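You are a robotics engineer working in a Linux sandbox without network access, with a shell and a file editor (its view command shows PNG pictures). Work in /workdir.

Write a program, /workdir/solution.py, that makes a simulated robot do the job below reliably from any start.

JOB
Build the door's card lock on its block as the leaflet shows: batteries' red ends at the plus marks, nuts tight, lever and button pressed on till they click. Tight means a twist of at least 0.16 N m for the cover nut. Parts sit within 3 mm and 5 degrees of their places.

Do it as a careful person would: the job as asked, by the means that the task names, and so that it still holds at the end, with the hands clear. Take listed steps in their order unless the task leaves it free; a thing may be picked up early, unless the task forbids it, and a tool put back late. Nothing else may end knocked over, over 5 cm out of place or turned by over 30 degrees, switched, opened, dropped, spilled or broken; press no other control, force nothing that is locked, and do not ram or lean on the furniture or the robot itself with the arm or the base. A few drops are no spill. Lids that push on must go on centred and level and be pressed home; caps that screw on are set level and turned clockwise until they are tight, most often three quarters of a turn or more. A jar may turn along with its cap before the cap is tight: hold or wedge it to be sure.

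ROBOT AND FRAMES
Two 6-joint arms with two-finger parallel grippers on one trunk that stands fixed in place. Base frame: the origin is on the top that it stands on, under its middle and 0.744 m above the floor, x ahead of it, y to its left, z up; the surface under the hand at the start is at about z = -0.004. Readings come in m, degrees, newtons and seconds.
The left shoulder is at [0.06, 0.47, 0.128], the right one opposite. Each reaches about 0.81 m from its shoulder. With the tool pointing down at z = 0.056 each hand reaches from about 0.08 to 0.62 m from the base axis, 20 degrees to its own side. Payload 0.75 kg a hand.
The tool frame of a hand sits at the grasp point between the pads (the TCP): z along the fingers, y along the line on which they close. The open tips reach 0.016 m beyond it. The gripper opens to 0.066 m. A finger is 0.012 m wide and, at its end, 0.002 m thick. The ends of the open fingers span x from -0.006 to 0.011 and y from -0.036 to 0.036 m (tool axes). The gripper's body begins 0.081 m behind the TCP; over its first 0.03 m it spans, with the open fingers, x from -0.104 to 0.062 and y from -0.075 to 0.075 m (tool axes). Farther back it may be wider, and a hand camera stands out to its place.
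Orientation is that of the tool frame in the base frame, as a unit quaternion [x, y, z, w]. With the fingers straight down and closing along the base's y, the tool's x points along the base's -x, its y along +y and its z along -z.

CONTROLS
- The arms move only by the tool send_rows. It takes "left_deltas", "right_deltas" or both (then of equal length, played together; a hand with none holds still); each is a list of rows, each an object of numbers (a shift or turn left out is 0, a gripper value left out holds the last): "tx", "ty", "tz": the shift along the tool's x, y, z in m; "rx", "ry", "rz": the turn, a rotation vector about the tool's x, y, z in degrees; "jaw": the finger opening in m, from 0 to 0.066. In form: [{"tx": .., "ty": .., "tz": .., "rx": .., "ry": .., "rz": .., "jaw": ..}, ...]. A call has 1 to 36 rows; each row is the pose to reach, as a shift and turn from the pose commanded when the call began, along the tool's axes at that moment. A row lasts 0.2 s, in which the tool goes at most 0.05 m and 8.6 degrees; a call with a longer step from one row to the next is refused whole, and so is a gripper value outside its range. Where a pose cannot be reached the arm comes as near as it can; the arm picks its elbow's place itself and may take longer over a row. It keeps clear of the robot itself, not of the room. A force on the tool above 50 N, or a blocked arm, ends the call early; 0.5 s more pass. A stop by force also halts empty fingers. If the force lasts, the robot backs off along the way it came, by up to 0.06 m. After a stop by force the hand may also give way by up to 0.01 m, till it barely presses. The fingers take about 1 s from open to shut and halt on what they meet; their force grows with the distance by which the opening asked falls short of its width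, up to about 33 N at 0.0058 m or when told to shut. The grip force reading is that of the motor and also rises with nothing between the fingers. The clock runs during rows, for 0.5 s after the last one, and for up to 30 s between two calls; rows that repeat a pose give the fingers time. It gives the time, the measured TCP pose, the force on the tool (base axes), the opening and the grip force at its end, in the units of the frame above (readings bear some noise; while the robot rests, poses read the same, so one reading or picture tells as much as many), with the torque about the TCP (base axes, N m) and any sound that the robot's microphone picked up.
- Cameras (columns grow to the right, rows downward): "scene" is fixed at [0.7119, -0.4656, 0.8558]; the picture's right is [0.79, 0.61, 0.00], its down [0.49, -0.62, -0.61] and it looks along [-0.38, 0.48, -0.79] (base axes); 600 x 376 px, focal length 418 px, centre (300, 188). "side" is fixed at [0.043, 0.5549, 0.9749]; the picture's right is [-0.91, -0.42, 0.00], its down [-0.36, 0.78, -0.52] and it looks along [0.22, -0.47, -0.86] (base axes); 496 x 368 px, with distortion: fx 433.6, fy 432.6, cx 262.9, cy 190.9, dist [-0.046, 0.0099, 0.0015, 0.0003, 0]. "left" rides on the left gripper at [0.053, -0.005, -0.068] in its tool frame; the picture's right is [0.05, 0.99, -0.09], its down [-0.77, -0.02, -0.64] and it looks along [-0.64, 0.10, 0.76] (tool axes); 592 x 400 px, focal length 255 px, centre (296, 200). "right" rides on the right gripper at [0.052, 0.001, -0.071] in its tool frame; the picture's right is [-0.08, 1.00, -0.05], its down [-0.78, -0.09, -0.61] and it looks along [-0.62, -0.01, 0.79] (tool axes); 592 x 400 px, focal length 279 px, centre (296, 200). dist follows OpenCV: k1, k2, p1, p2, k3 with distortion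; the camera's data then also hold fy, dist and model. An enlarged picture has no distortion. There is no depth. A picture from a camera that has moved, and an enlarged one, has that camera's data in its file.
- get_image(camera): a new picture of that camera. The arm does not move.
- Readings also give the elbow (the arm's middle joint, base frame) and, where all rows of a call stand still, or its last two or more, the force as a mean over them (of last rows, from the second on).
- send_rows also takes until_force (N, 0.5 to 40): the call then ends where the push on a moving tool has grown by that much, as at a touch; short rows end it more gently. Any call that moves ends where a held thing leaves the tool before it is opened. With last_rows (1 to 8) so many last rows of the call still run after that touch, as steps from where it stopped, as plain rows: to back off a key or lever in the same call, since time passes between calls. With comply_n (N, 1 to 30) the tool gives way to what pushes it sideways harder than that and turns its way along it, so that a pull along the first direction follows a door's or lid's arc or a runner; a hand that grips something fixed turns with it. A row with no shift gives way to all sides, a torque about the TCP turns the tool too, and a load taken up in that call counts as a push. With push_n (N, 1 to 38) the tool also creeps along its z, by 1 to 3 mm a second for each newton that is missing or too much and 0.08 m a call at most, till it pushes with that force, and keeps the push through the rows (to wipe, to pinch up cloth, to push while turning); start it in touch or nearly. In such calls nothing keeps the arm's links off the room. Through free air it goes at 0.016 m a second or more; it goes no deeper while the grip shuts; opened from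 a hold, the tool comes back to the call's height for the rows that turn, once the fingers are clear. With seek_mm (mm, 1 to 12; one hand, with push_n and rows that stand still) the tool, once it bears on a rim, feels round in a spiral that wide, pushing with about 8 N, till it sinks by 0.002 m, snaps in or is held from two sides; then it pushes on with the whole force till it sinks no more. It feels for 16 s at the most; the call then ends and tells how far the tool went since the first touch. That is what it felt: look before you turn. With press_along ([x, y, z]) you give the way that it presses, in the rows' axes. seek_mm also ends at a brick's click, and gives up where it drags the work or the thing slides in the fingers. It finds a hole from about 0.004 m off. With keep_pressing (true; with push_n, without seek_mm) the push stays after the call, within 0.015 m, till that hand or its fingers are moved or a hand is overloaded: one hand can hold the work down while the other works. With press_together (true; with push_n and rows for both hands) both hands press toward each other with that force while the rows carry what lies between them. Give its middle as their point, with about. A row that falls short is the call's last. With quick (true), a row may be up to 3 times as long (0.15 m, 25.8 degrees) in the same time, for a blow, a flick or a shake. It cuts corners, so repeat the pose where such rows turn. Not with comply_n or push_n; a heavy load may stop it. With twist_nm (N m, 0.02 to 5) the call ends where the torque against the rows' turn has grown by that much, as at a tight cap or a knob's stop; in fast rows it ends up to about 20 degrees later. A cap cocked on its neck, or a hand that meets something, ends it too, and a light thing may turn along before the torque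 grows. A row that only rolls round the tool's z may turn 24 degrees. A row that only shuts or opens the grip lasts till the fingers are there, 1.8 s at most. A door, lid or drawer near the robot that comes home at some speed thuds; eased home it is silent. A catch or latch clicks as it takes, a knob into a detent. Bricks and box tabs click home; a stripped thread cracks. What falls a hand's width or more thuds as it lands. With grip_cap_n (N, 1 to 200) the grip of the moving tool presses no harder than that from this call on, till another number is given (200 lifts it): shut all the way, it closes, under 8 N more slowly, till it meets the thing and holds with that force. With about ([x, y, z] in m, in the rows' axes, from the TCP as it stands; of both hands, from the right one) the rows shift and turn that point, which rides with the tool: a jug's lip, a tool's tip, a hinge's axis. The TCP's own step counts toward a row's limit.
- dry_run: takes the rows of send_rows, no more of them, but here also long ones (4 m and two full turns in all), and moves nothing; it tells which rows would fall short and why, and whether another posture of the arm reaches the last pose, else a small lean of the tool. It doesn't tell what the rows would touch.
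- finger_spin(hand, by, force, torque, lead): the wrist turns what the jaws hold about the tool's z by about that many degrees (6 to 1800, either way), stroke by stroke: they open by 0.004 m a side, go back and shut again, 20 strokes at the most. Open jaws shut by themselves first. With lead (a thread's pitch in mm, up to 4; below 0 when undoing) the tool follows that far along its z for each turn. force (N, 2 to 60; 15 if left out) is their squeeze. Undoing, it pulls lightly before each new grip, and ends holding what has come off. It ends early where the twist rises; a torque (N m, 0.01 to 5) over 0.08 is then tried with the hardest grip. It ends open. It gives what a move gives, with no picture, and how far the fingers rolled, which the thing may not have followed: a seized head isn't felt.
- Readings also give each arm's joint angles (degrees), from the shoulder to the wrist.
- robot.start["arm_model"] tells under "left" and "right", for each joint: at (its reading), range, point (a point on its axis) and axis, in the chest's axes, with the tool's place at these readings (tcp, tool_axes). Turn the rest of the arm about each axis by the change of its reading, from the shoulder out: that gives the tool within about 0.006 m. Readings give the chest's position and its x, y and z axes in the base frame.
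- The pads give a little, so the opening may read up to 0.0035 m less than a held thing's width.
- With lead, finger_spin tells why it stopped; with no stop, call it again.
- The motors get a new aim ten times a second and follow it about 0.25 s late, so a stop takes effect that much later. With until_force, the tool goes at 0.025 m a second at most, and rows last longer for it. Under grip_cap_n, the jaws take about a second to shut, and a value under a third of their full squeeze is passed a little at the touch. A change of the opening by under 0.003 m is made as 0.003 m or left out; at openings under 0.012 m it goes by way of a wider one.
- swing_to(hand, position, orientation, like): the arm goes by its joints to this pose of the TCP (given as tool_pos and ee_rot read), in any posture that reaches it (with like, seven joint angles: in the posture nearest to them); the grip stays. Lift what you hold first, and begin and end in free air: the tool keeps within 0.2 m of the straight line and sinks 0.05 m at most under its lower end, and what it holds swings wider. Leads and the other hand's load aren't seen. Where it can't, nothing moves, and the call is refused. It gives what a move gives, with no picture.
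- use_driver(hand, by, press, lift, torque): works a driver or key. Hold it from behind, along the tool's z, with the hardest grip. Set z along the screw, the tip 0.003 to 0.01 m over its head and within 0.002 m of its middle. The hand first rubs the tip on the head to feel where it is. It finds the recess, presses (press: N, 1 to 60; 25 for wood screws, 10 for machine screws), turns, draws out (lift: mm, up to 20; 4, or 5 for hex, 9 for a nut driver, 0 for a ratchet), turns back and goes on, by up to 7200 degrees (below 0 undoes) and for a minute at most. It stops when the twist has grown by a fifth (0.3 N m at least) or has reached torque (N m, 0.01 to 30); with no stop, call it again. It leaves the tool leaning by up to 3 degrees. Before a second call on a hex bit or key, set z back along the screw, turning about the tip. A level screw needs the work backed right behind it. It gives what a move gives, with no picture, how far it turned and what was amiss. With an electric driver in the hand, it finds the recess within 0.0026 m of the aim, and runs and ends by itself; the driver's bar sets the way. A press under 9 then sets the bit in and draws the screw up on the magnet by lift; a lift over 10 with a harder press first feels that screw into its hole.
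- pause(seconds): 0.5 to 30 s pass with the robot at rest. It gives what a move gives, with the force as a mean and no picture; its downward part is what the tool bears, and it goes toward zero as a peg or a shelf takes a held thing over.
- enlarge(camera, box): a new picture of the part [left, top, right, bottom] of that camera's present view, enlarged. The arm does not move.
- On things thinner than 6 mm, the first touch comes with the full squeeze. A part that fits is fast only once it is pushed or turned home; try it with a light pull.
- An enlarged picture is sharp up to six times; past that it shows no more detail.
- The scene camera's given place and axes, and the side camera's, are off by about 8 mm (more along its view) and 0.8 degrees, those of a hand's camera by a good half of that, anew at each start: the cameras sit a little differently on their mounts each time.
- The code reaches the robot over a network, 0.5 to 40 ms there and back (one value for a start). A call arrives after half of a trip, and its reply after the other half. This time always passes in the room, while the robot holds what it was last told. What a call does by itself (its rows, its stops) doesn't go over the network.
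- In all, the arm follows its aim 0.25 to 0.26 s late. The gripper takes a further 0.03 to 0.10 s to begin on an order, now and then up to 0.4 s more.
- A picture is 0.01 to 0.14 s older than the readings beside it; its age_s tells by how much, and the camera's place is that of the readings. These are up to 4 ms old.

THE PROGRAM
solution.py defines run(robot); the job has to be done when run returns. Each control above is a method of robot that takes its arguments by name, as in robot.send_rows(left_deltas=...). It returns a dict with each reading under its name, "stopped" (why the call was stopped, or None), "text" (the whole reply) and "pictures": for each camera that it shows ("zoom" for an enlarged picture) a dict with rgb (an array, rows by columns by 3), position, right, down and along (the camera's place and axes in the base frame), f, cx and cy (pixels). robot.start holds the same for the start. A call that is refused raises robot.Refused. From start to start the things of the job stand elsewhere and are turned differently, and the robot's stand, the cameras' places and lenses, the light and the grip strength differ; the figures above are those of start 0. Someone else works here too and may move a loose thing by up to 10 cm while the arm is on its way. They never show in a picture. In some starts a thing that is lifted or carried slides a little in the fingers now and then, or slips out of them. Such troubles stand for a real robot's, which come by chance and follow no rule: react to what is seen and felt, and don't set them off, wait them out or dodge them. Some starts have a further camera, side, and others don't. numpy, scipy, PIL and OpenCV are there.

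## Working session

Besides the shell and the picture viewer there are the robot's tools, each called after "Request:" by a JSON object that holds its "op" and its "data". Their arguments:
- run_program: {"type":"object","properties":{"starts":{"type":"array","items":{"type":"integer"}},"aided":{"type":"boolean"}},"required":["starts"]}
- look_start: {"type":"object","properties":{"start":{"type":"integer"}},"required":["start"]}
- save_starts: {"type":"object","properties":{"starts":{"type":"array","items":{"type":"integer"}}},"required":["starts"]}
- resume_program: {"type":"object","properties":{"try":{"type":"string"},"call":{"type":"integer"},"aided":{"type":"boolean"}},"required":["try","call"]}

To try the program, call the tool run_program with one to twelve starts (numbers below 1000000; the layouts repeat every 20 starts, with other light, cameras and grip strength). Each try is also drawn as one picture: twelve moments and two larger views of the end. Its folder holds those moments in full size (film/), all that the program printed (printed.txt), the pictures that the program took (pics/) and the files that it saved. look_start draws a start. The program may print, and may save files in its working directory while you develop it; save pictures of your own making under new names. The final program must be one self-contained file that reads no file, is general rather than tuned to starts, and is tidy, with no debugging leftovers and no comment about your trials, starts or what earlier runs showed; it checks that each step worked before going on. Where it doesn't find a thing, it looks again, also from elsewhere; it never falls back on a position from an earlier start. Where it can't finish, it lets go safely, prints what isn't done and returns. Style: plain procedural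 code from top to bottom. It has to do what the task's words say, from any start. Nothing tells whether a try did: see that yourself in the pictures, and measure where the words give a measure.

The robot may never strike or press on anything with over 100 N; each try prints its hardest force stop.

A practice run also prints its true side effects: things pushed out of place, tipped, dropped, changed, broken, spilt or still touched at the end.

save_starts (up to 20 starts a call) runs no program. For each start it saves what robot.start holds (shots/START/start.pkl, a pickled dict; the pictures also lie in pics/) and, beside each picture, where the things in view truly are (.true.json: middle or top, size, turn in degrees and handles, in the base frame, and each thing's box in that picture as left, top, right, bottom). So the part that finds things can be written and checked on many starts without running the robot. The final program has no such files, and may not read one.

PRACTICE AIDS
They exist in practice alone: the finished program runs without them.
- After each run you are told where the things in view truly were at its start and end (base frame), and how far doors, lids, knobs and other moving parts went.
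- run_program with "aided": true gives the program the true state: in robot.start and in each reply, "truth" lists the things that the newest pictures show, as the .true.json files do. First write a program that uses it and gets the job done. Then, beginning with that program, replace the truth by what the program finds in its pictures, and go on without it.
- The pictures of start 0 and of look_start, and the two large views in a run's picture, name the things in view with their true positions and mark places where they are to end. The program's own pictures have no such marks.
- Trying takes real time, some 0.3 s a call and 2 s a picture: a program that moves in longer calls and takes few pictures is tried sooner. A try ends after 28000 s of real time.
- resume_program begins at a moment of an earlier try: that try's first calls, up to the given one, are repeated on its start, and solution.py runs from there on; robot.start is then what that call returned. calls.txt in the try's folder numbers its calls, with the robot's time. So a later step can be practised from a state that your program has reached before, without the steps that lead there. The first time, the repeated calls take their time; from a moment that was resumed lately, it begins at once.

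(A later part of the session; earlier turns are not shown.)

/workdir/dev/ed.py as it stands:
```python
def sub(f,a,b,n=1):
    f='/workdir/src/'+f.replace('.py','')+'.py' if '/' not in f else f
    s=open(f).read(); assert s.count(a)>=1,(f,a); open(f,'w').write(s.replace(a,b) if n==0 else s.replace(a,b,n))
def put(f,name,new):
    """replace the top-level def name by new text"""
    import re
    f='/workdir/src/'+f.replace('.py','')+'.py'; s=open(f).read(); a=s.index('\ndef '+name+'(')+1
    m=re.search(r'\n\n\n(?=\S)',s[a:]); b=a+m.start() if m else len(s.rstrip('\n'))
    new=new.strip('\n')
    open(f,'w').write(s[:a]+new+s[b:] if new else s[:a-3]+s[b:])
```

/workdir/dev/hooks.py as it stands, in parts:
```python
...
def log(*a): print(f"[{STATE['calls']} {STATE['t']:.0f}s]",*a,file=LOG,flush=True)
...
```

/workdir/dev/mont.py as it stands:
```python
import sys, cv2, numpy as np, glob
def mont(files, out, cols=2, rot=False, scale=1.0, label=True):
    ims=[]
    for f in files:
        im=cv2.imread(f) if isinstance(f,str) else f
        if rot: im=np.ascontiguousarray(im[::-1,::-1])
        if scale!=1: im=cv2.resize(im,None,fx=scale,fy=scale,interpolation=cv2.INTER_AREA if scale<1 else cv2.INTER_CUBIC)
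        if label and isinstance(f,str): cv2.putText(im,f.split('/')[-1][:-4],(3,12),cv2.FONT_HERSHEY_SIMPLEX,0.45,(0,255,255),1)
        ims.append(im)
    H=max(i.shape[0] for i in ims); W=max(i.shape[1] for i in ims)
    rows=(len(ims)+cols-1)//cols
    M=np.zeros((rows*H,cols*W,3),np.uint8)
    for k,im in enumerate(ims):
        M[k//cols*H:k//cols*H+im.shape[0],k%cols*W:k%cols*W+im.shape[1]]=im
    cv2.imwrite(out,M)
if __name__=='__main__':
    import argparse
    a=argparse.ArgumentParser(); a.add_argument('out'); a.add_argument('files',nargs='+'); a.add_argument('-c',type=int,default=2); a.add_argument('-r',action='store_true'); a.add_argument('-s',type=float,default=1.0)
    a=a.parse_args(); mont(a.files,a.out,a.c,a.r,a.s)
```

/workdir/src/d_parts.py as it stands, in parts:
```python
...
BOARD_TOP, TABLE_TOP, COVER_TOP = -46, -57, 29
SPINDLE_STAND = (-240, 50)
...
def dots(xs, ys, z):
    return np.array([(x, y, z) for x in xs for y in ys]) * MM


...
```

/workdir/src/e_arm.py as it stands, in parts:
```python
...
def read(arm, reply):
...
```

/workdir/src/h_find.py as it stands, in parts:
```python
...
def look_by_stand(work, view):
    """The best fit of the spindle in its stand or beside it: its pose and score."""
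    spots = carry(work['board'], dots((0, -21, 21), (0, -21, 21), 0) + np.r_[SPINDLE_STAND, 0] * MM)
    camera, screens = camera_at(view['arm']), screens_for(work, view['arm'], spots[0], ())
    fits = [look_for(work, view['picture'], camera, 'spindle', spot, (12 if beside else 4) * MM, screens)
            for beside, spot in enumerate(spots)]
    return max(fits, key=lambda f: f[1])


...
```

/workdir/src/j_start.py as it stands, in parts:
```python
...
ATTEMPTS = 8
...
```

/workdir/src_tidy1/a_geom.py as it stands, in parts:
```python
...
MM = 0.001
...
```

View /workdir/v/a.png

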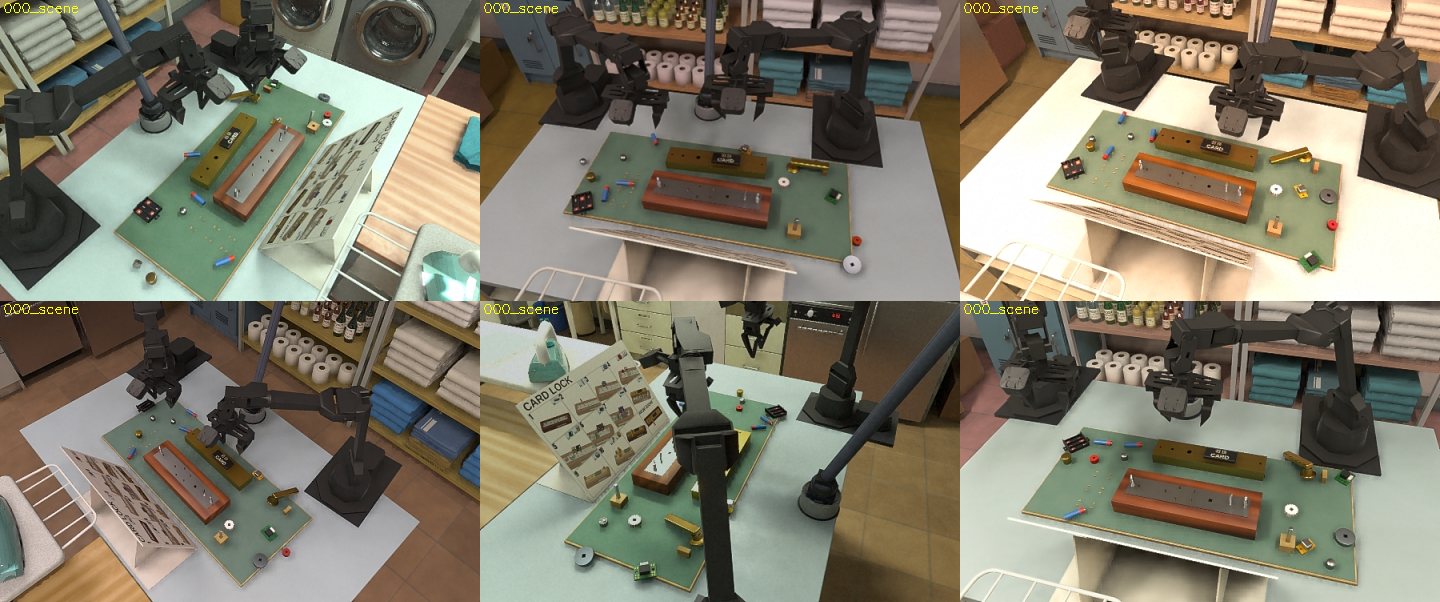

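```bash
cd /workdir && cat src/b_shape.py src/c_fit.py; cat dev/rp.py
```

```text
# ---------------------------------------------------------------- shapes
# A shape is a list of pieces.  A piece has edge samples, each a row of: point, direction, the normals of the two
# faces that meet there, radius of rounding.  A solid piece also has the planes that bound it.  Sizes in mm.

def edge_rows(points, along, normal_a, normal_b, radius):
    rows = np.zeros((len(points), 13))
    rows[:, 0:3], rows[:, 3:6], rows[:, 6:9], rows[:, 9:12] = np.asarray(points) * MM, along, normal_a, normal_b
    rows[:, 12] = radius * MM
    return rows


def line(a, b, normal_a, normal_b, radius=0.0):
    a, b = np.asarray(a, float), np.asarray(b, float)
    length = np.linalg.norm(b - a)
    n = int(np.clip(3.2 * np.sqrt(np.round(length)), 2, 60))
    points = a + np.outer((np.arange(n) + 0.7) / (n + 0.4), b - a)
    return edge_rows(points, unit(b - a), normal_a, normal_b, radius)


def rim(corners, z, face=EZ, radius=0.0, flat=False):
    """The edges round a face, corners given anticlockwise; flat for a print or a hole on the face."""
    rows = []
    for a, b in zip(corners, np.roll(corners, -1, 0)):
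        out = unit(np.array([b[1] - a[1], a[0] - b[0], 0.0]))
        rows.append(line((*a, z), (*b, z), face, face if flat else out, radius))
    return np.vstack(rows)


def ring(x, y, size, z, face=EZ, radius=0.0, flat=False):
    n = int(10 * np.sqrt(np.round(size + 2 * radius)))
    a = np.arange(n) * 2 * np.pi / n
    out = np.c_[np.cos(a), np.sin(a), 0 * a]
    return edge_rows(out * size / 2 + (x, y, z), np.cross(EZ, out), face, face if flat else out, radius)


def rectangle(x, y, length, width):
    return np.array([[1, -1], [1, 1], [-1, 1], [-1, -1]]) * (length / 2, width / 2) + (x, y)


def prism_planes(normals, reach, z0, z1):
    sides = np.c_[normals, np.zeros(len(normals)), np.asarray(reach) * MM]
    return np.vstack([sides, [0, 0, 1, z1 * MM], [0, 0, -1, -z0 * MM]])


def box(x, y, length, width, z0, z1, radius=0.0, rims='top bottom sides'):
    corners = rectangle(x, y, length - 2 * radius, width - 2 * radius)
    sides = np.array([-EY, EX, EY, -EX, -EY])
    rows = [np.zeros((0, 13))]
    if 'top' in rims:
        rows.append(rim(corners, z1 - radius, EZ, radius))
    if 'bottom' in rims:
        rows.append(rim(corners, z0 + radius, -EZ, radius))
    if 'sides' in rims:
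        rows += [line((*c, z0 + radius), (*c, z1 - radius), sides[i], sides[i + 1], radius) for i, c in enumerate(corners)]
    reach = sides[:4, :2] @ (x, y) + np.array([width, length, width, length]) / 2
    return {'edges': np.vstack(rows), 'planes': prism_planes(sides[:4, :2], reach, z0, z1), 'slack': 0.3 + 0.6 * radius}


def disc(x, y, size, z0, z1, radius=0.0, rims='top bottom'):
    rows = [line((x, y, z0 + radius), (x, y, z1 - radius), 0, 0, side * size / 2) for side in (1, -1)]
    if 'top' in rims:
        rows.append(ring(x, y, size - 2 * radius, z1 - radius, EZ, radius))
    if 'bottom' in rims:
        rows.append(ring(x, y, size - 2 * radius, z0 + radius, -EZ, radius))
    a = np.arange(12) * np.pi / 6
    sides = np.c_[np.cos(a), np.sin(a)]
    return {'edges': np.vstack(rows), 'planes': prism_planes(sides, sides @ (x, y) + size * 0.483, z0, z1),
            'slack': 0.2 + 0.6 * radius}


def toothed(size, root, teeth, tip_share, foot_share, z):
    """The top edge of a wheel with flat-topped teeth, one of them on the x axis."""
    a = (np.arange(teeth)[:, None] + np.array([-foot_share, -tip_share, tip_share, foot_share]) / 2) * 2 * np.pi / teeth
    corners = (np.stack([np.cos(a), np.sin(a)], -1) * np.array([root, size, size, root])[:, None] / 2).reshape(-1, 2)
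    ends = np.roll(corners, -1, 0)
    along = unit(np.c_[ends - corners, np.zeros(len(ends))])
    return mark(edge_rows(np.c_[(corners + ends) / 2, np.full(len(ends), z)], along, EZ, EZ, 0))


def wedge(foot, head, edges=range(12)):
    """The solid between two rings of four corners each.  Edges 0-3 join the rings, 4-7 lie round the foot, 8-11 the head."""
    corners = np.array([*foot, *head], float)
    faces = [(i, (i + 1) % 4, (i + 1) % 4 + 4, i + 4) for i in range(4)] + [(0, 1, 2, 3), (4, 5, 6, 7)]
    middles = np.array([corners[list(face)].mean(0) for face in faces])
    normals = unit(np.array([np.cross(corners[c] - corners[a], corners[d] - corners[b]) for a, b, c, d in faces]))
    normals *= np.sign(((middles - corners.mean(0)) * normals).sum(1))[:, None]
    joins = [(i, i + 4, i, (i - 1) % 4) for i in range(4)] + [(i + k, (i + 1) % 4 + k, i, 4 + k // 4) for k in (0, 4) for i in range(4)]
    rows = [line(corners[a], corners[b], normals[c], normals[d]) for a, b, c, d in (joins[i] for i in edges)]
    return {'edges': np.vstack([np.zeros((0, 13)), *rows]), 'planes': np.c_[normals, (middles * normals).sum(1) * MM], 'slack': 0.6}


def mark(edges):
    return {'edges': edges}


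def round_hole(x, y, size, z, face=EZ):
    return mark(ring(x, y, size, z, face, flat=True))


def band(size, z):
    """A line drawn round a cylinder."""
    rows = ring(0, 0, size, z)
    rows[:, 6:9] = rows[:, 9:12]
    return mark(rows)


def patch(x, y, length, width, z, face=EZ):
    return mark(rim(rectangle(x, y, length, width), z, face, flat=True))


def moved(piece, T):
    edges = piece['edges'].copy()
    edges[:, :12] = (edges[:, :12].reshape(-1, 3) @ T[:3, :3].T).reshape(-1, 12)
    edges[:, :3] += T[:3, 3]
    piece = dict(piece, edges=edges)
    if 'planes' in piece:
        normals = piece['planes'][:, :3] @ T[:3, :3].T
        piece['planes'] = np.c_[normals, piece['planes'][:, 3] + normals @ T[:3, 3]]
    return piece


def shape(*pieces):
    solids = [p for p in pieces if 'planes' in p]
    planes = np.tile([0, 0, 0, 1.0], (len(solids), max([len(p['planes']) for p in solids], default=1), 1))
    for i, p in enumerate(solids):
        planes[i, :len(p['planes'])] = p['planes']
    edges = np.vstack([p['edges'] for p in pieces])
    points = edges[:, :3] + edges[:, 12:] * unit(edges[:, 6:9] + edges[:, 9:12])
    middle = (points.min(0) + points.max(0)) / 2
    return {'pieces': pieces, 'edges': edges, 'points': points, 'planes': planes, 'middle': middle,
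            'extent': (np.abs(edges[:, :3] - middle) + np.abs(edges[:, 12:])).max(0),
            'slack': np.array([p['slack'] * MM for p in solids]), 'radius': np.linalg.norm(points - middle, axis=1).max()}


def joined(placed):
    """One shape of several, each given with its pose."""
    return shape(*[moved(piece, pose) for body, pose in placed for piece in body['pieces']])


def outside(points, body):
    """Roughly how far each point lies outside the body."""
    return (body['planes'][..., :3] @ points.T - body['planes'][..., 3:]).max(1).min(0)


def clearance(body, pose, things, enough=0.03):
    """Roughly the least distance from a body to some things (shape, pose), up to enough."""
    for other, place in things:
        T = inverse(place) @ pose
        if np.linalg.norm(carry(T, body['middle']) - other['middle']) < body['radius'] + other['radius'] + enough:
            for points, solid in ((carry(T, body['points']), other), (carry(inverse(T), other['points']), body)):
                near = (np.abs(points - solid['middle']) < solid['extent'] + max(enough, 0)).all(1)
                enough = outside(points[near], solid).min(initial=enough)
    return enough


def hidden(points, eye, body, margin=0.0):
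    """Which points the body hides from the eye, all in the body's frame."""
    normals, reach = body['planes'][..., :3], body['planes'][..., 3] - body['slack'][:, None] + margin
    at_eye = (normals @ eye - reach)[..., None]
    at_point = normals @ points.T - reach[..., None]
    cross = at_eye / (at_eye - at_point + 1e-15)
    way_in = np.where(at_eye > 0, np.where(at_point > 0, 2, cross), 0).max(1)
    way_out = np.where((at_eye <= 0) & (at_point > 0), cross, 1).min(1)
    return (way_in < way_out).any(0)


def outline(body, eye):
    """The body's edges as seen from the eye: points, directions and which samples show."""
    rows = body['edges']
    points, along, normal_a, normal_b, radius = rows[:, 0:3], rows[:, 3:6], rows[:, 6:9], rows[:, 9:12], rows[:, 12]
    sight = eye - points
    sight -= along * (sight * along).sum(1, keepdims=True)
    far = np.maximum(np.linalg.norm(sight, axis=1), 1e-6)
    sight /= far[:, None]
    facing_a, facing_b = (normal_a * sight).sum(1), (normal_b * sight).sum(1)
    out = np.cross(along, sight)
    out *= np.where((out * (normal_a + normal_b)).sum(1) < 0, -1, 1)[:, None]
    rod = ~normal_a.any(1)
    shows = np.where(radius == 0, np.maximum(facing_a, facing_b) > 0.03, rod | (facing_a * facing_b < 0))
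    shows &= far > 1.2 * np.abs(radius)
    graze = np.clip(radius / far, -1, 1)
    points = points + radius[:, None] * (out * np.sqrt(1 - graze ** 2)[:, None] + sight * graze[:, None])
    shows[shows] = ~hidden(points[shows], eye, body)
    return points, along, shows


# ---------------------------------------------------------------- fitting shapes to pictures

def prepare(picture):
    """A picture made ready for edge work, its tones in proportion to the light."""
    tones = cv2.GaussianBlur((picture['rgb'].astype(np.float32) / 255) ** 2, (0, 0), 0.8)
    return {'rgb': picture['rgb'], 'tones': tones, 'hues': (tones + 0.002) / (tones.sum(2, keepdims=True) + 0.006), 'f': picture['f'],
            'centre': np.array([picture['cx'] - 0.5, picture['cy'] - 0.5])}


def project(picture, points):
    return picture['centre'] + picture['f'] * points[..., :2] / np.maximum(points[..., 2:], 1e-4)


def sample(image, where):
    where = where.astype(np.float32)
    return cv2.remap(image, where[..., 0], where[..., 1], cv2.INTER_LINEAR, borderMode=cv2.BORDER_REPLICATE)


def seen_edges(body, pose, screens=()):
    """Edge samples that neither the body nor a screen (shape, pose, margin) hides; poses in the camera's frame."""
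    points, along, shows = outline(body, inverse(pose)[:3, 3])
    for other, place, margin in screens:
        back = inverse(place)
        shows[shows] = ~hidden(carry(back @ pose, points[shows]), back[:3, 3], other, margin)
    return points[shows], along[shows], np.flatnonzero(shows)


def in_picture(picture, points, along, border=3):
    """Pixel places and pixel normals of edge samples (camera frame), and which of them lie in the picture."""
    at = project(picture, points)
    way = along[:, :2] - points[:, :2] * along[:, 2:] / np.maximum(points[:, 2:], 1e-4)
    size = np.array(picture['tones'].shape[1::-1])
    inside = (points[:, 2] > 0.01) & (at > border).all(1) & (at < size - 1 - border).all(1)
    return at, unit(way[:, ::-1] * (1, -1)), inside & (np.linalg.norm(way, axis=1) > 0.15)


def find_steps(image, at, normal, reach):
    """For each sample the three clearest steps in tone along its normal: their offsets (pixels) and clearness (0..1)."""
    offsets = np.arange(-reach - 2, reach + 3)
    comb = at[:, None] + offsets[None, :, None] * normal[:, None]
    side = (normal[:, ::-1] * (1.5, -1.5))[:, None]
    left, middle, right = (sample(image, comb + k * side) for k in (-1, 0, 1))
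    tones = (left + middle + right) / 3
    slope = np.linalg.norm(tones[:, 2:] - tones[:, :-2], axis=2)
    skew = np.linalg.norm(right - left, axis=2)[:, 2:-2] / 1.5
    before, peak, after = slope[:, :-2], slope[:, 1:-1], slope[:, 2:]
    faint = 0.02 * (tones[:, 2:-2].mean(2) + 0.0016) ** 1.5
    clear = peak ** 2 / (peak ** 2 + faint + 6 * skew ** 2) * ((peak >= before) & (peak > after))
    exact = offsets[2:-2] + (after - before) / np.maximum(4 * peak - 2 * before - 2 * after, 1e-6)
    best = np.argsort(-clear * (1 - 0.3 * np.abs(offsets[2:-2]) / reach), 1)[:, :3]
    return np.take_along_axis(exact, best, 1), np.take_along_axis(clear, best, 1)


def match_edges(pictures, body, pose, screens, reach):
    """Pairs each seen edge sample with planes through the eye on which it may lie.  reach is in metres."""
    points, along, index = seen_edges(body, pose, screens)
    placed, along = carry(pose, points), along @ pose[:3, :3].T
    free, found = np.ones(len(points), bool), []
    for picture in sorted(pictures, key=lambda p: -p['f']):
        at, normal, use = in_picture(picture, placed, along)
        use &= free
        free &= ~use
        if use.any():
            pixel = placed[use, 2] / picture['f']
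            pixels = int(np.clip(reach / np.median(pixel), 3, 40))
            offset, clear = find_steps(picture[body.get('by', 'tones')], at[use], normal[use], pixels)
            level = (((at[use] - picture['centre']) * normal[use]).sum(1)[:, None] + offset) / picture['f']
            found.append((points[use], normal[use], level, clear, pixel, index[use]))
    return [np.concatenate(column) for column in zip(*found)] if found else None


def misfit(matches, pose, width):
    """Each sample's distance from its likeliest step (m), its weight, and how the distance changes with the pose."""
    points, normal, level, clear, pixel, _ = matches
    placed = carry(pose, points)
    distance = (normal * placed[:, :2]).sum(1)[:, None] - level * placed[:, 2:]
    width = np.maximum(width, 0.9 * pixel)[:, None]
    weight = clear / (1 + (distance / width) ** 2) ** 2
    rows, best = np.arange(len(points)), weight.argmax(1)
    slope = np.c_[normal, -level[rows, best]]
    return distance[rows, best], weight[rows, best], np.c_[slope, np.cross(placed - pose[:3, 3], slope)]


def stiffness(across, along, twist, tilt, axis=EZ, pivot=np.zeros(3)):
    """How firmly a pose is expected: within so many mm across and along an axis, and degrees about it and away from it.

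    The pivot, given from the pose's origin, is the point that the shifts refer to."""
    part = np.outer(axis, axis)
    K, lever = np.zeros((6, 6)), np.eye(6)
    K[:3, :3] = part / (along * MM) ** 2 + (np.eye(3) - part) / (across * MM) ** 2
    K[3:, 3:] = part / np.radians(twist) ** 2 + (np.eye(3) - part) / np.radians(tilt) ** 2
    lever[:3, 3:] = np.cross(np.eye(3), pivot).T
    return lever.T @ K @ lever


def fit(pictures, body, pose, screens=(), reach=3 * MM, prior=None, expected=None):
    """Draws a pose (camera frame) onto the edges in pictures from one viewpoint.  Gives it, and the share of its edges that were found."""
    prior = stiffness(20, 20, 20, 20) if prior is None else prior
    expected = pose if expected is None else expected
    for width in np.geomspace(reach / 2, 0.15 * MM, 4):
        matches = match_edges(pictures, body, pose, screens, 2.2 * width)
        if matches is None or len(matches[0]) < 12:
            return pose, 0.0
        noise = np.maximum(2.5 * matches[4], 1.5 * width)
        for _ in range(5):
            distance, weight, slope = misfit(matches, pose, width)
            pull = slope.T * (weight / noise ** 2)
            pose = nudge(pose, np.linalg.solve(pull @ slope + prior, prior @ gap(pose, expected) - pull @ distance))
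    return pose, misfit(matches, pose, 0.35 * MM)[1].mean()


def fit_widely(picture, body, pose, screens, scatter, prior, count=8):
    """The best of several fits that start up to about scatter (m) away from a pose: its pose and share."""
    swing = np.degrees(1.5 * scatter / body['radius'])
    spread = np.linalg.inv(prior + stiffness(scatter / MM, scatter / MM, swing, swing))
    starts = np.random.default_rng(0).multivariate_normal(np.zeros(6), spread, count // 2)
    fits = [fit([picture], body, nudge(pose, start), screens, 2.5 * MM, prior, pose) for start in (np.zeros(6), *starts, *-starts)]
    return max(fits, key=lambda f: f[1] - 0.005 * gap(pose, f[0]) @ prior @ gap(pose, f[0]))


def support(picture, body, pose, screens):
    """How well a picture bears out a pose, up to 1: the outline has to be in view, and to be found in all its directions."""
    matches = match_edges([picture], body, pose, screens, 1 * MM)
    if matches is None:
        return 0.0
    sights = unit(carry(pose, matches[0]))
    length = 1 / cKDTree(sights).query_ball_point(sights, 1.5 * MM / np.linalg.norm(pose[:3, 3]), return_length=True)
    ways = np.radians(np.arange(0, 180, 22.5))
    facing = (matches[1] @ (np.cos(ways), np.sin(ways))) ** 4 * length[:, None]
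    shares = misfit(matches, pose, 0.35 * MM)[1] @ facing / (facing.sum(0) + 0.01)
    in_view = len(sights) / max(len(seen_edges(body, pose)[0]), 1)
    return np.sqrt(shares.min() * shares.mean()) * min(in_view / 0.6, 1)


def flatten(picture, ground, half, cell):
    """The picture's tones on a square of the ground plane (its pose in the camera's frame), and where there are any."""
    n = int(half / cell)
    from_cells = np.c_[ground[:3, :2] * cell, carry(ground, (-n * cell, -n * cell, 0))]
    warp = np.array([[picture['f'], 0, picture['centre'][0]], [0, picture['f'], picture['centre'][1]], [0, 0, 1]]) @ from_cells
    blur = 0.4 * cell * picture['f'] / max(ground[2, 3], 0.03)
    tones = cv2.GaussianBlur(picture['tones'], (0, 0), blur) if blur > 0.6 else picture['tones']
    flags, size = cv2.INTER_LINEAR | cv2.WARP_INVERSE_MAP, (2 * n + 1, 2 * n + 1)
    covered = cv2.warpPerspective(np.ones(tones.shape[:2], np.float32), warp, size, flags=flags)
    return cv2.warpPerspective(tones, warp, size, flags=flags, borderMode=cv2.BORDER_REPLICATE), covered > 0.99


def grain(tones, covered):
    """The direction of the edges at each place, as a vector at twice their angle and up to 1 long."""
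    tones = np.sqrt(np.sqrt(tones + 0.0004))
    gx, gy = cv2.Sobel(tones, -1, 1, 0, scale=0.25), cv2.Sobel(tones, -1, 0, 1, scale=0.25)
    moments = np.dstack([(gx * gx - gy * gy).sum(2), 2 * (gx * gy).sum(2), (gx * gx + gy * gy).sum(2)])
    moments = cv2.GaussianBlur(moments, (0, 0), 0.6)
    return cv2.GaussianBlur(moments[..., :2] / (moments[..., 2:] + 0.05 ** 2) * covered[..., None], (0, 0), 0.7)


def cast(points, along, ground, cell):
    """Edge samples (camera frame) thrown onto the ground plane: their cells and their grain."""
    back = inverse(ground)
    eye, ends = back[:3, 3], carry(back, np.stack([points, points + along * 1e-4]))
    ends = (eye + (ends - eye) * (eye[2] / np.maximum(eye[2] - ends[..., 2:], 1e-3)))[..., :2] / cell
    cells, first = np.unique(np.round(ends[0]) @ (1, 1j), return_index=True)
    way = unit(ends[1] - ends[0])[first]
    return np.c_[cells.real, cells.imag].astype(int), np.c_[way[:, 1] ** 2 - way[:, 0] ** 2, -2 * way[:, 0] * way[:, 1]]


def match_grain(field, cells, pattern, n):
    """How well the pattern at these cells fits the field, for every shift of up to n cells from its middle."""
    middle = len(field) // 2
    keep = (np.abs(cells) <= middle - n).all(1)
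    if keep.sum() < 8:
        return np.zeros((2 * n + 1, 2 * n + 1), np.float32)
    cells, low, high = cells[keep], cells[keep].min(0), cells[keep].max(0)
    stamp = np.zeros((*(high - low + 1)[::-1], 2), np.float32)
    np.add.at(stamp, tuple((cells - low).T[::-1]), pattern[keep] / len(cells))
    window = field[middle - n + low[1]:middle + n + high[1] + 1, middle - n + low[0]:middle + n + high[0] + 1]
    return cv2.matchTemplate(window, stamp, cv2.TM_CCORR)


def search(picture, body, poses, ground, radius, cell, screens=(), keep=4):
    """The best few of these poses (camera frame), each slid by up to radius along the ground plane."""
    stamps = []
    for pose in poses:
        points, along, _ = seen_edges(body, pose, screens)
        points, along = carry(pose, points), along @ pose[:3, :3].T
        use = in_picture(picture, points, along, -0.5 * radius * picture['f'] / max(pose[2, 3], 0.05))[2]
        if use.sum() >= 8:
            stamps.append((pose, *cast(points[use], along[use], ground, cell)))
    if not stamps:
        return []
    n = int(radius / cell)
    half = min(max(np.abs(cells).max() for _, cells, _ in stamps) + n + 2, 450) * cell
    field, peaks = grain(*flatten(picture, ground, half, cell)), []
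    for pose, cells, pattern in stamps:
        score = match_grain(field, cells, pattern, n)
        rows, columns = np.nonzero(score >= cv2.dilate(score, np.ones((5, 5), np.uint8)))
        for i in np.argsort(-score[rows, columns])[:4]:
            slide = ground[:3, :2] @ (columns[i] - n, rows[i] - n) * cell
            peaks.append((score[rows[i], columns[i]], shift(slide) @ pose))
    return sorted(peaks, key=lambda peak: -peak[0])[:keep]

exec(open('/workdir/dev/base.py').read())
from PIL import Image
def snaps(d):
    out={}
    with open(d+'/snaps.pkl','rb') as f:
        while True:
            try: s=pickle.load(f); out[s['call']]=s
            except EOFError: return out
class Stub:
    def __init__(s,arm): s.arm=arm; s.n=0
    def dry_run(s,**k):
        rows=list(k.values())[0]; r=rows[-1]; s.n+=1
        T=shift(-s.arm['shoulder']*(1,1,0))@forward(s.arm,s.arm['command'])@frame(Rotation.from_rotvec([r['rx'],r['ry'],r['rz']],degrees=True).as_matrix(),(r['tx'],r['ty'],r['tz']))
        a=np.array([[21,55,-56,145],[-8,45,-67,162],[156,-30,-99,46],[-176,-59,-95,66],[2,34,-13,153.]]); a[[0,1,4],1]-=(66-s.arm['opening']*1000)*np.array([.3,.4,.5]); W=carry(T,np.vstack([a[:,:3],a[:,:3]*(1,-1,1)])/1000)*1000
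        return {'text':'row %d (x)'%len(rows) if (np.hypot(W[:,0],W[:,1])+.318*W[:,2]-np.tile(a[:,3],2)).min()<5 else 'ok'}
def set_jaw(arm,o,*a): arm['opening']=arm['jaw']=min(o,OPEN); arm['robot'].j=getattr(arm['robot'],'j',0)+1
def relink(work):
    work.setdefault('failed holds',[])
    for a in work['arms'].values(): a['robot']=Stub(a); a['barred']={}
    for i in work['items']:
        if i['step']: i['step']=next(s for s in STEPS if s['kind']==i['kind'] and np.allclose(s['seat'][:2,3],i['step']['seat'][:2,3],atol=0.003))
    return work
def load_snap(d,call,S=None):
    """work, arm, picture; snap() is replaced so that it gives that picture"""
    import copy
    s=copy.deepcopy((S or snaps(d))[call]); files=sorted(glob.glob(d+'/pics/*.png'),key=lambda f:int(f.split('/')[-1].split('_')[0]))
    files=[f for f in files if not f.split('/')[-1].startswith('000_')]
    pic=prepare(dict(rgb=np.array(Image.open(files[s['npic']-1]).convert('RGB')),f=s['f'],cx=s['centre'][0]+.5,cy=s['centre'][1]+.5))
    globals()['snap']=lambda *a,**k: pic
    return relink(s['work']),s['work']['arms'][s['arm']],pic
def mmdeg(g): return np.r_[g[:3]*1000,np.degrees(g[3:])]
def collect(dirs,kind,tags='mhc'):
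    """[pictures, pose (camera frame, after the program's own fit), screens, info]"""
    out=[]
    for d in dirs:
        S=snaps(d); calls=sorted(S)
        for f in sorted(glob.glob(d+f'/o*_[{tags}]_{kind}.jpg')):
            n=f.split('/')[-1]; call,tag=int(n[1:5]),n[6]
            if call not in S or call==calls[-1]: continue
            work,arm,pic=load_snap(d,call,S); eye=inverse(camera_at(arm))
            if tag=='h':
                try: measure_held(arm,pic)
                except Trouble: continue
                out.append([[pic],inverse(arm['mount'])@arm['held']['pose'],[finger_screen(arm)],dict(name=d[-7:]+n,arm=arm,tag=tag)])
            else:
                c=[i for i in work['items'] if i['kind']==kind and i['pose'] is not None]
                if not c: continue
                item=min(c,key=lambda i:np.linalg.norm(i['pose'][:3,3]-tool_at(arm)[:3,3]))
                if measure(work,arm,item): out.append([[pic],eye@item['pose'],screens_for(work,arm,item['pose'][:3,3],[item]),dict(name=d[-7:]+n,arm=arm,tag=tag,work=work)])
    return out
def survey_views(d,n=0):
    """work (as after that survey), list of (arm, picture, record)"""
    f=sorted(glob.glob(d+'/views_*.pkl'),key=lambda f:int(f.split('_')[-1][:-4]))[n]; call=int(f.split('_')[-1][:-4])
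    st=min(glob.glob(d+'/state_*.pkl'),key=lambda f:abs(int(f.split('_')[-2])-call)); work=relink(pickle.load(open(st,'rb'))); out=[]
    for v in pickle.load(open(f,'rb')):
        arm=dict(work['arms'][v['arm']],q=v['q'],trim=np.eye(4),opening=OPEN)
        out.append((arm,prepare(dict(rgb=cv2.imread(d+'/'+v['file'])[...,::-1],f=v['f'],cx=v['centre'][0]+.5,cy=v['centre'][1]+.5)),v))
    return work,out
```

```bash
cd /workdir; diff -rq src src_tidy1; python3 - <<'EOF'
exec(open('/workdir/dev/ed.py').read())
sub('h_find',"dots((0, -21, 21), (0, -21, 21), 0) + np.r_[SPINDLE_STAND, 0] * MM","dots((0, -21, 21), (0, -21, 21), BOARD_TOP) + np.r_[SPINDLE_STAND, 0] * MM")
EOF
pick() { ls runs/056_start$1/v*_pan.jpg | awk -F/v -v c=$2 '{n=$2+0} n>c {print; k++} k>=2 {exit}'; }
rm -f v/a.png; python3 dev/mont.py v/a.png $(pick 1000 765) $(pick 1003 825) $(pick 1004 960) $(pick 1007 486) $(pick 1001 1333) $(pick 1006 830) -c 4 -s 0.3; python3 -c "
from PIL import Image; print(Image.open('/workdir/v/a.png').size)"
```

```text
Files src/h_find.py and src_tidy1/h_find.py differ
(1420, 360)
```

View /workdir/v/a.png

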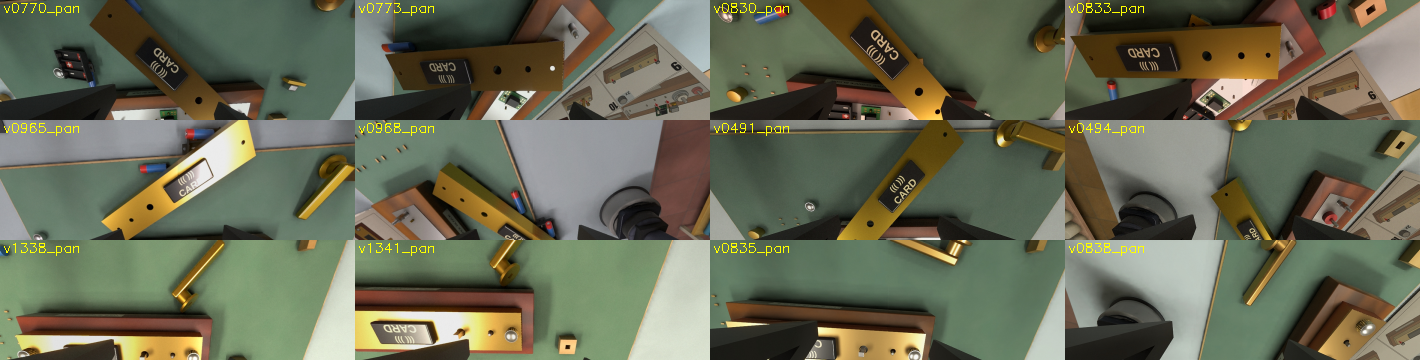

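```bash
cd /workdir && sh() { awk -v a=$2 -v b=$3 '{n=substr($1,2)+0} n>=a && n<=b' runs/056_start$1/log.txt | grep -v "travel\|relax\|reply" | cut -c1-170; }; sh 1011 333 375 | head -32; ls runs/056_start1011/o03[3-7]*; rm -f v/a.png; python3 dev/mont.py v/a.png $(ls runs/056_start1011/o03[4-7]* | head -3) $(ls runs/056_start1001/o06[4-7]* | head -3) $(ls runs/056_start1004/o06[6-9]* | head -3)  -c 3 -s 0.7
```

```text
[333 658s] DROP battery row 20 of 30 at [132. -35. 162.]
[334 660s]   jaw 0.0 -> 0.0 tips 162.0 F [-2.3 -2.7  0.5]
[334 660s] STEP 8 battery cpu 133
[341 674s] FOUND 2 views cpu 12 battery 0.35 [435 -25  58] t1
[372 696s]   jaw 30.0 -> 30.0 tips 171.1 F [ 3.1  4.6 -0.5]
runs/056_start1011/o0331_h_battery.jpgls: cannot access 'runs/056_start1011/o03[4-7]*': No such file or directory
ls: cannot access 'runs/056_start1001/o06[4-7]*': No such file or directory
```

View /workdir/v/a.png

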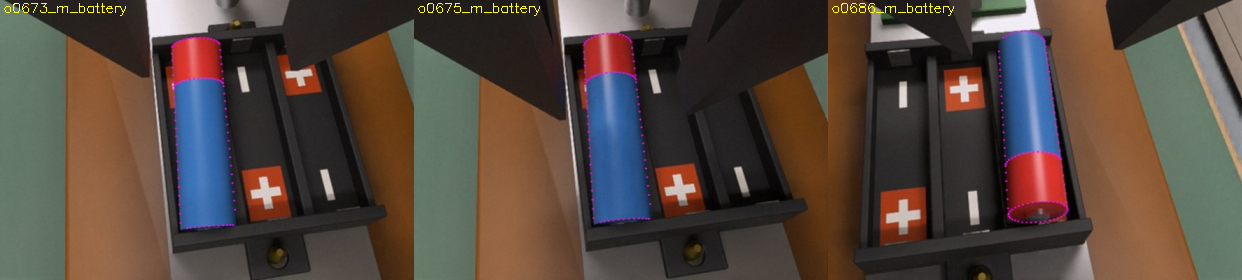

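```bash
cd /workdir && cat > dev/lg.sh <<'EOF'
#!/bin/bash
awk -v a=$2 -v b=$3 '{n=substr($1,2)+0} n>=a && n<=b' /workdir/runs/$1/log.txt | grep -v "${4:-travel\|relax\|reply}" | cut -c1-175
EOF
chmod +x dev/lg.sh; dev/lg.sh 056_start1004 657 712 | head -48; echo; dev/lg.sh 056_start1001 636 800 "travel\|relax\|reply\|glide" | head -30
```

```text
[657 1010s] DROP battery row 24 of 31 at [87. 19. 72.]
[658 1012s]   jaw 0.0 -> 0.0 tips 73.5 F [12.6 10.3  3.6]
[658 1012s] STEP 7 battery cpu 270
[662 1017s] FOUND 1 views cpu 8 battery 0.65 [456 -94  67] t5
[663 1026s]   jaw 30.0 -> 30.5 tips 167.7 F [ 7.2 10.6  4.5]
[671 1026s] plan battery right w 14.0 tilt -8 direct q [ 42.  40.  58.   3.  82. 133.] cpu 0.3
[673 1032s]  measure battery True share 0.66 moved [ 0.23  0.77  0.55 -0.08 -0.    0.05] tilt 4.7 rest 50.3
[674 1035s]   glide err [-0.69  0.41  0.23 -0.26 -0.05 -0.17] F [1.9 1.4 2. ] z 100.6
[675 1035s]  measure battery True share 0.70 moved [0.03 0.03 0.12 0.12 0.   0.02] tilt 4.6 rest 50.5
[676 1037s]   glide err [-0.01 -0.2  -1.32 -0.31  0.24  0.34] F [-0.2  0.1  2.9] z 79.1
[677 1038s]   jaw 0.0 -> 18.7 tips 7.8 F [5.7 5.5 9.7]
[677 1038s] TROUBLE the battery is not in the fingers as it should be ['do_step', 'bring', 'take_hold', 'check_grip']
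[678 1039s]   jaw 0.0 -> 18.7 tips 7.8 F [5.7 5.  9.3]
[679 1040s]   jaw 28.7 -> 28.7 tips 7.4 F [-3.8 -2.3  0.6]
[680 1043s]   feel  err [ 0.46  0.24  1.61  0.08 -0.18 -0.14] F [ 0.7  0.6 -4.8] z 124.3
[680 1043s] STEP 7 battery cpu 280
[683 1048s] FOUND 1 views cpu 7 battery 0.58 [457 -95  67] t4
[684 1056s]   jaw 30.0 -> 29.8 tips 166.3 F [5.2 6.1 0.7]
[684 1056s] plan battery right w 14.0 tilt 8 direct q [ 42.  40.  57.   3.  82. -45.] cpu 0.2
[686 1061s]  measure battery True share 0.68 moved [ 0.67  0.45  0.18 -0.16  0.   -0.61] tilt 4.4 rest 50.4
[687 1064s]   glide err [-0.49 -1.04 -1.55  0.06  0.12 -0.17] F [1.  0.8 3.4] z 98.7
[688 1064s]  measure battery True share 0.71 moved [-0.19 -0.08  0.09 -0.15  0.   -0.03] tilt 4.6 rest 50.4
[689 1066s]   glide err [ 0.32 -0.19  0.26  0.21  0.11 -0.27] F [1.5 1.5 2.6] z 81.0
[690 1068s]   jaw 0.0 -> 12.5 tips 9.8 F [-1.3 -2.7  3. ]
[691 1070s]   feel  err [ 0.03  0.38 -0.72 -0.34 -0.02 -0.16] F [ 2.6  1.8 -5. ] z 91.8
[692 1072s]   glide err [ 0.64  0.27 -0.74 -0.25  0.19 -0.07] F [ 0.5  1.5 -4.9] z 127.7
[693 1072s]  held share 0.77/0.77 open 12.5 moved [-0.4   0.02 -0.21 -0.02 -0.09 -0.17]
[695 1074s]  held share 0.73/0.74 open 12.5 moved [-0.01 -0.   -0.    0.   -0.04  0.04]
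[695 1074s]  lock share 0.14/0.15 trim [0. 0. 0. 0. 0. 0.]
[697 1076s]  held share 0.74/0.75 open 12.5 moved [-0.03  0.01  0.02  0.01 -0.04  0.06]
[697 1076s]  lock share 0.14/0.11 trim [0. 0. 0. 0. 0. 0.]
[699 1079s]  held share 0.73/0.75 open 12.5 moved [ 0.01 -0.01 -0.01  0.01 -0.02  0.05]
[699 1079s]  lock share 0.14/0.14 trim [0. 0. 0. 0. 0. 0.]
[699 1079s] TROUBLE the lock can't be made out ['do_step', 'bring', 'insert', 'come_over']
[700 1080s]   jaw 0.0 -> 12.5 tips 38.9 F [ 8.7  9.2 -0.6]
[701 1083s]   feel  err [-0.67  0.54 -0.94  0.27  0.21 -0.12] F [ 1.1  1.3 -5.2] z 154.3
[702 1085s]   feel  err [-1.    0.27 -0.59  0.04 -0.05  0.04] F [ 0.2  0.4 -5. ] z 178.7
[703 1085s]  held share 0.74/0.74 open 12.5 moved [-0.01  0.01  0.02  0.02 -0.01  0.11]
[705 1090s]  held share 0.72/0.73 open 12.5 moved [ 0.03  0.03 -0.04  0.01  0.03  0.06]
[706 1092s]   glide err [ 0.8   0.48  2.17  0.19 -0.   -0.05] F [ 0.2  2.2 14.1] z 36.1
[707 1094s]   feel  err [ 0.73  0.46  9.66  0.95 -0.25 -0.08] F [-0.5 -4.9 20.9] z 36.1
[709 1096s]   jaw 19.0 -> 19.4 tips -34.7 F [1.6 3.5 1.1]
[710 1099s]   feel  err [-0.76 -1.35 -1.41  0.24  0.04  0.15] F [ 0.4  0.6 -5.4] z 49.3
[711 1100s]   glide err [-0.65 -1.05 -2.91  0.24  0.04  0.16] F [ 0.4  1.4 -4.7] z 49.8

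[636 1151s] DROP battery row 23 of 26 at [85. -1. 35.]
[637 1152s]   jaw 0.0 -> 0.0 tips 37.4 F [ -9.  -11.2  -3.1]
[638 1153s]   jaw 0.0 -> 0.0 tips 37.4 F [ -8.9 -12.   -2.7]
[639 1156s]   feel  err [-0.67 -0.99  0.94 -0.55  0.29  0.38] F [-10.6 -12.3  -5.1] z 151.3
[639 1156s] STEP 8 battery cpu 253
[643 1162s] FOUND 1 views cpu 6 battery 0.55 [394  -5  62] t1
[644 1170s]   jaw 30.0 -> 29.7 tips 169.0 F [-0.5 -1.7 -5.3]
[650 1180s]   jaw 30.0 -> 29.7 tips 140.2 F [ 6.  -1.2  3.2]
[692 1180s] plan battery right w 50.0 tilt 48 ('via', array([ 0.32, -0.26,  0.01])) q [ 70.  36.  79. -54.  57. 104.] cpu 16.4
[694 1191s]  measure battery True share 0.85 moved [-0.25  0.38  0.97  0.08 -0.   -1.13] tilt 1.3 rest 49.3
[696 1194s]  measure battery True share 0.74 moved [ 0.36  0.19  0.16  0.08 -0.01 -0.06] tilt 1.2 rest 49.5
[700 1202s]   jaw 0.0 -> 57.2 tips 6.5 F [-0.6  3.   4. ]
[700 1202s] TROUBLE the battery is not in the fingers as it should be ['do_step', 'bring', 'take_hold', 'check_grip']
[701 1203s]   jaw 0.0 -> 56.8 tips 6.6 F [0.6 0.9 3.8]
[702 1204s]   jaw 66.8 -> 66.0 tips 5.6 F [-0.6 -5.2  0.8]
[703 1207s]   feel  err [-0.81 -1.36 -0.14 -0.1   0.11 -0.17] F [ 0.1  2.1 -5.4] z 119.6
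[703 1207s] STEP 8 battery cpu 278
[706 1210s] FOUND 1 views cpu 7 battery 0.55 [393  -4  63] t2
[707 1219s]   jaw 30.0 -> 29.9 tips 171.8 F [3.8 7.7 0.5]
[730 1219s] plan battery right w 50.0 tilt -32 ('via', array([ 0.26, -0.12,  0.01])) q [ 65.  36.  72. -33.  60. -94.] cpu 17.8
[732 1244s]  measure battery True share 0.83 moved [ 1.86  1.42  0.67  2.65 -0.14  0.76] tilt 1.0 rest 50.3
[734 1247s]  measure battery True share 0.90 moved [ 0.04 -0.27 -0.28 -0.98  0.05 -0.13] tilt 0.0 rest 50.5
[739 1255s]   jaw 0.0 -> 57.2 tips 6.5 F [-3.5 -6.5  1.1]
[739 1255s] TROUBLE the battery is not in the fingers as it should be ['do_step', 'bring', 'take_hold', 'check_grip']
[740 1256s]   jaw 0.0 -> 56.8 tips 6.5 F [-3.2 -6.1  0. ]
[741 1257s]   jaw 66.8 -> 66.0 tips 6.9 F [-2.  -4.4  0.8]
[742 1260s]   feel  err [ 1.12  0.26 -0.11 -0.39  0.16 -0.16] F [ 0.8  0.8 -4.7] z 118.5
[742 1260s] STEP 8 battery cpu 305
[745 1267s] FOUND 1 views cpu 7 battery 0.55 [393  -5  63] t1
[746 1276s]   jaw 30.0 -> 29.9 tips 171.8 F [ 0.3 -0.6 -3.8]
```

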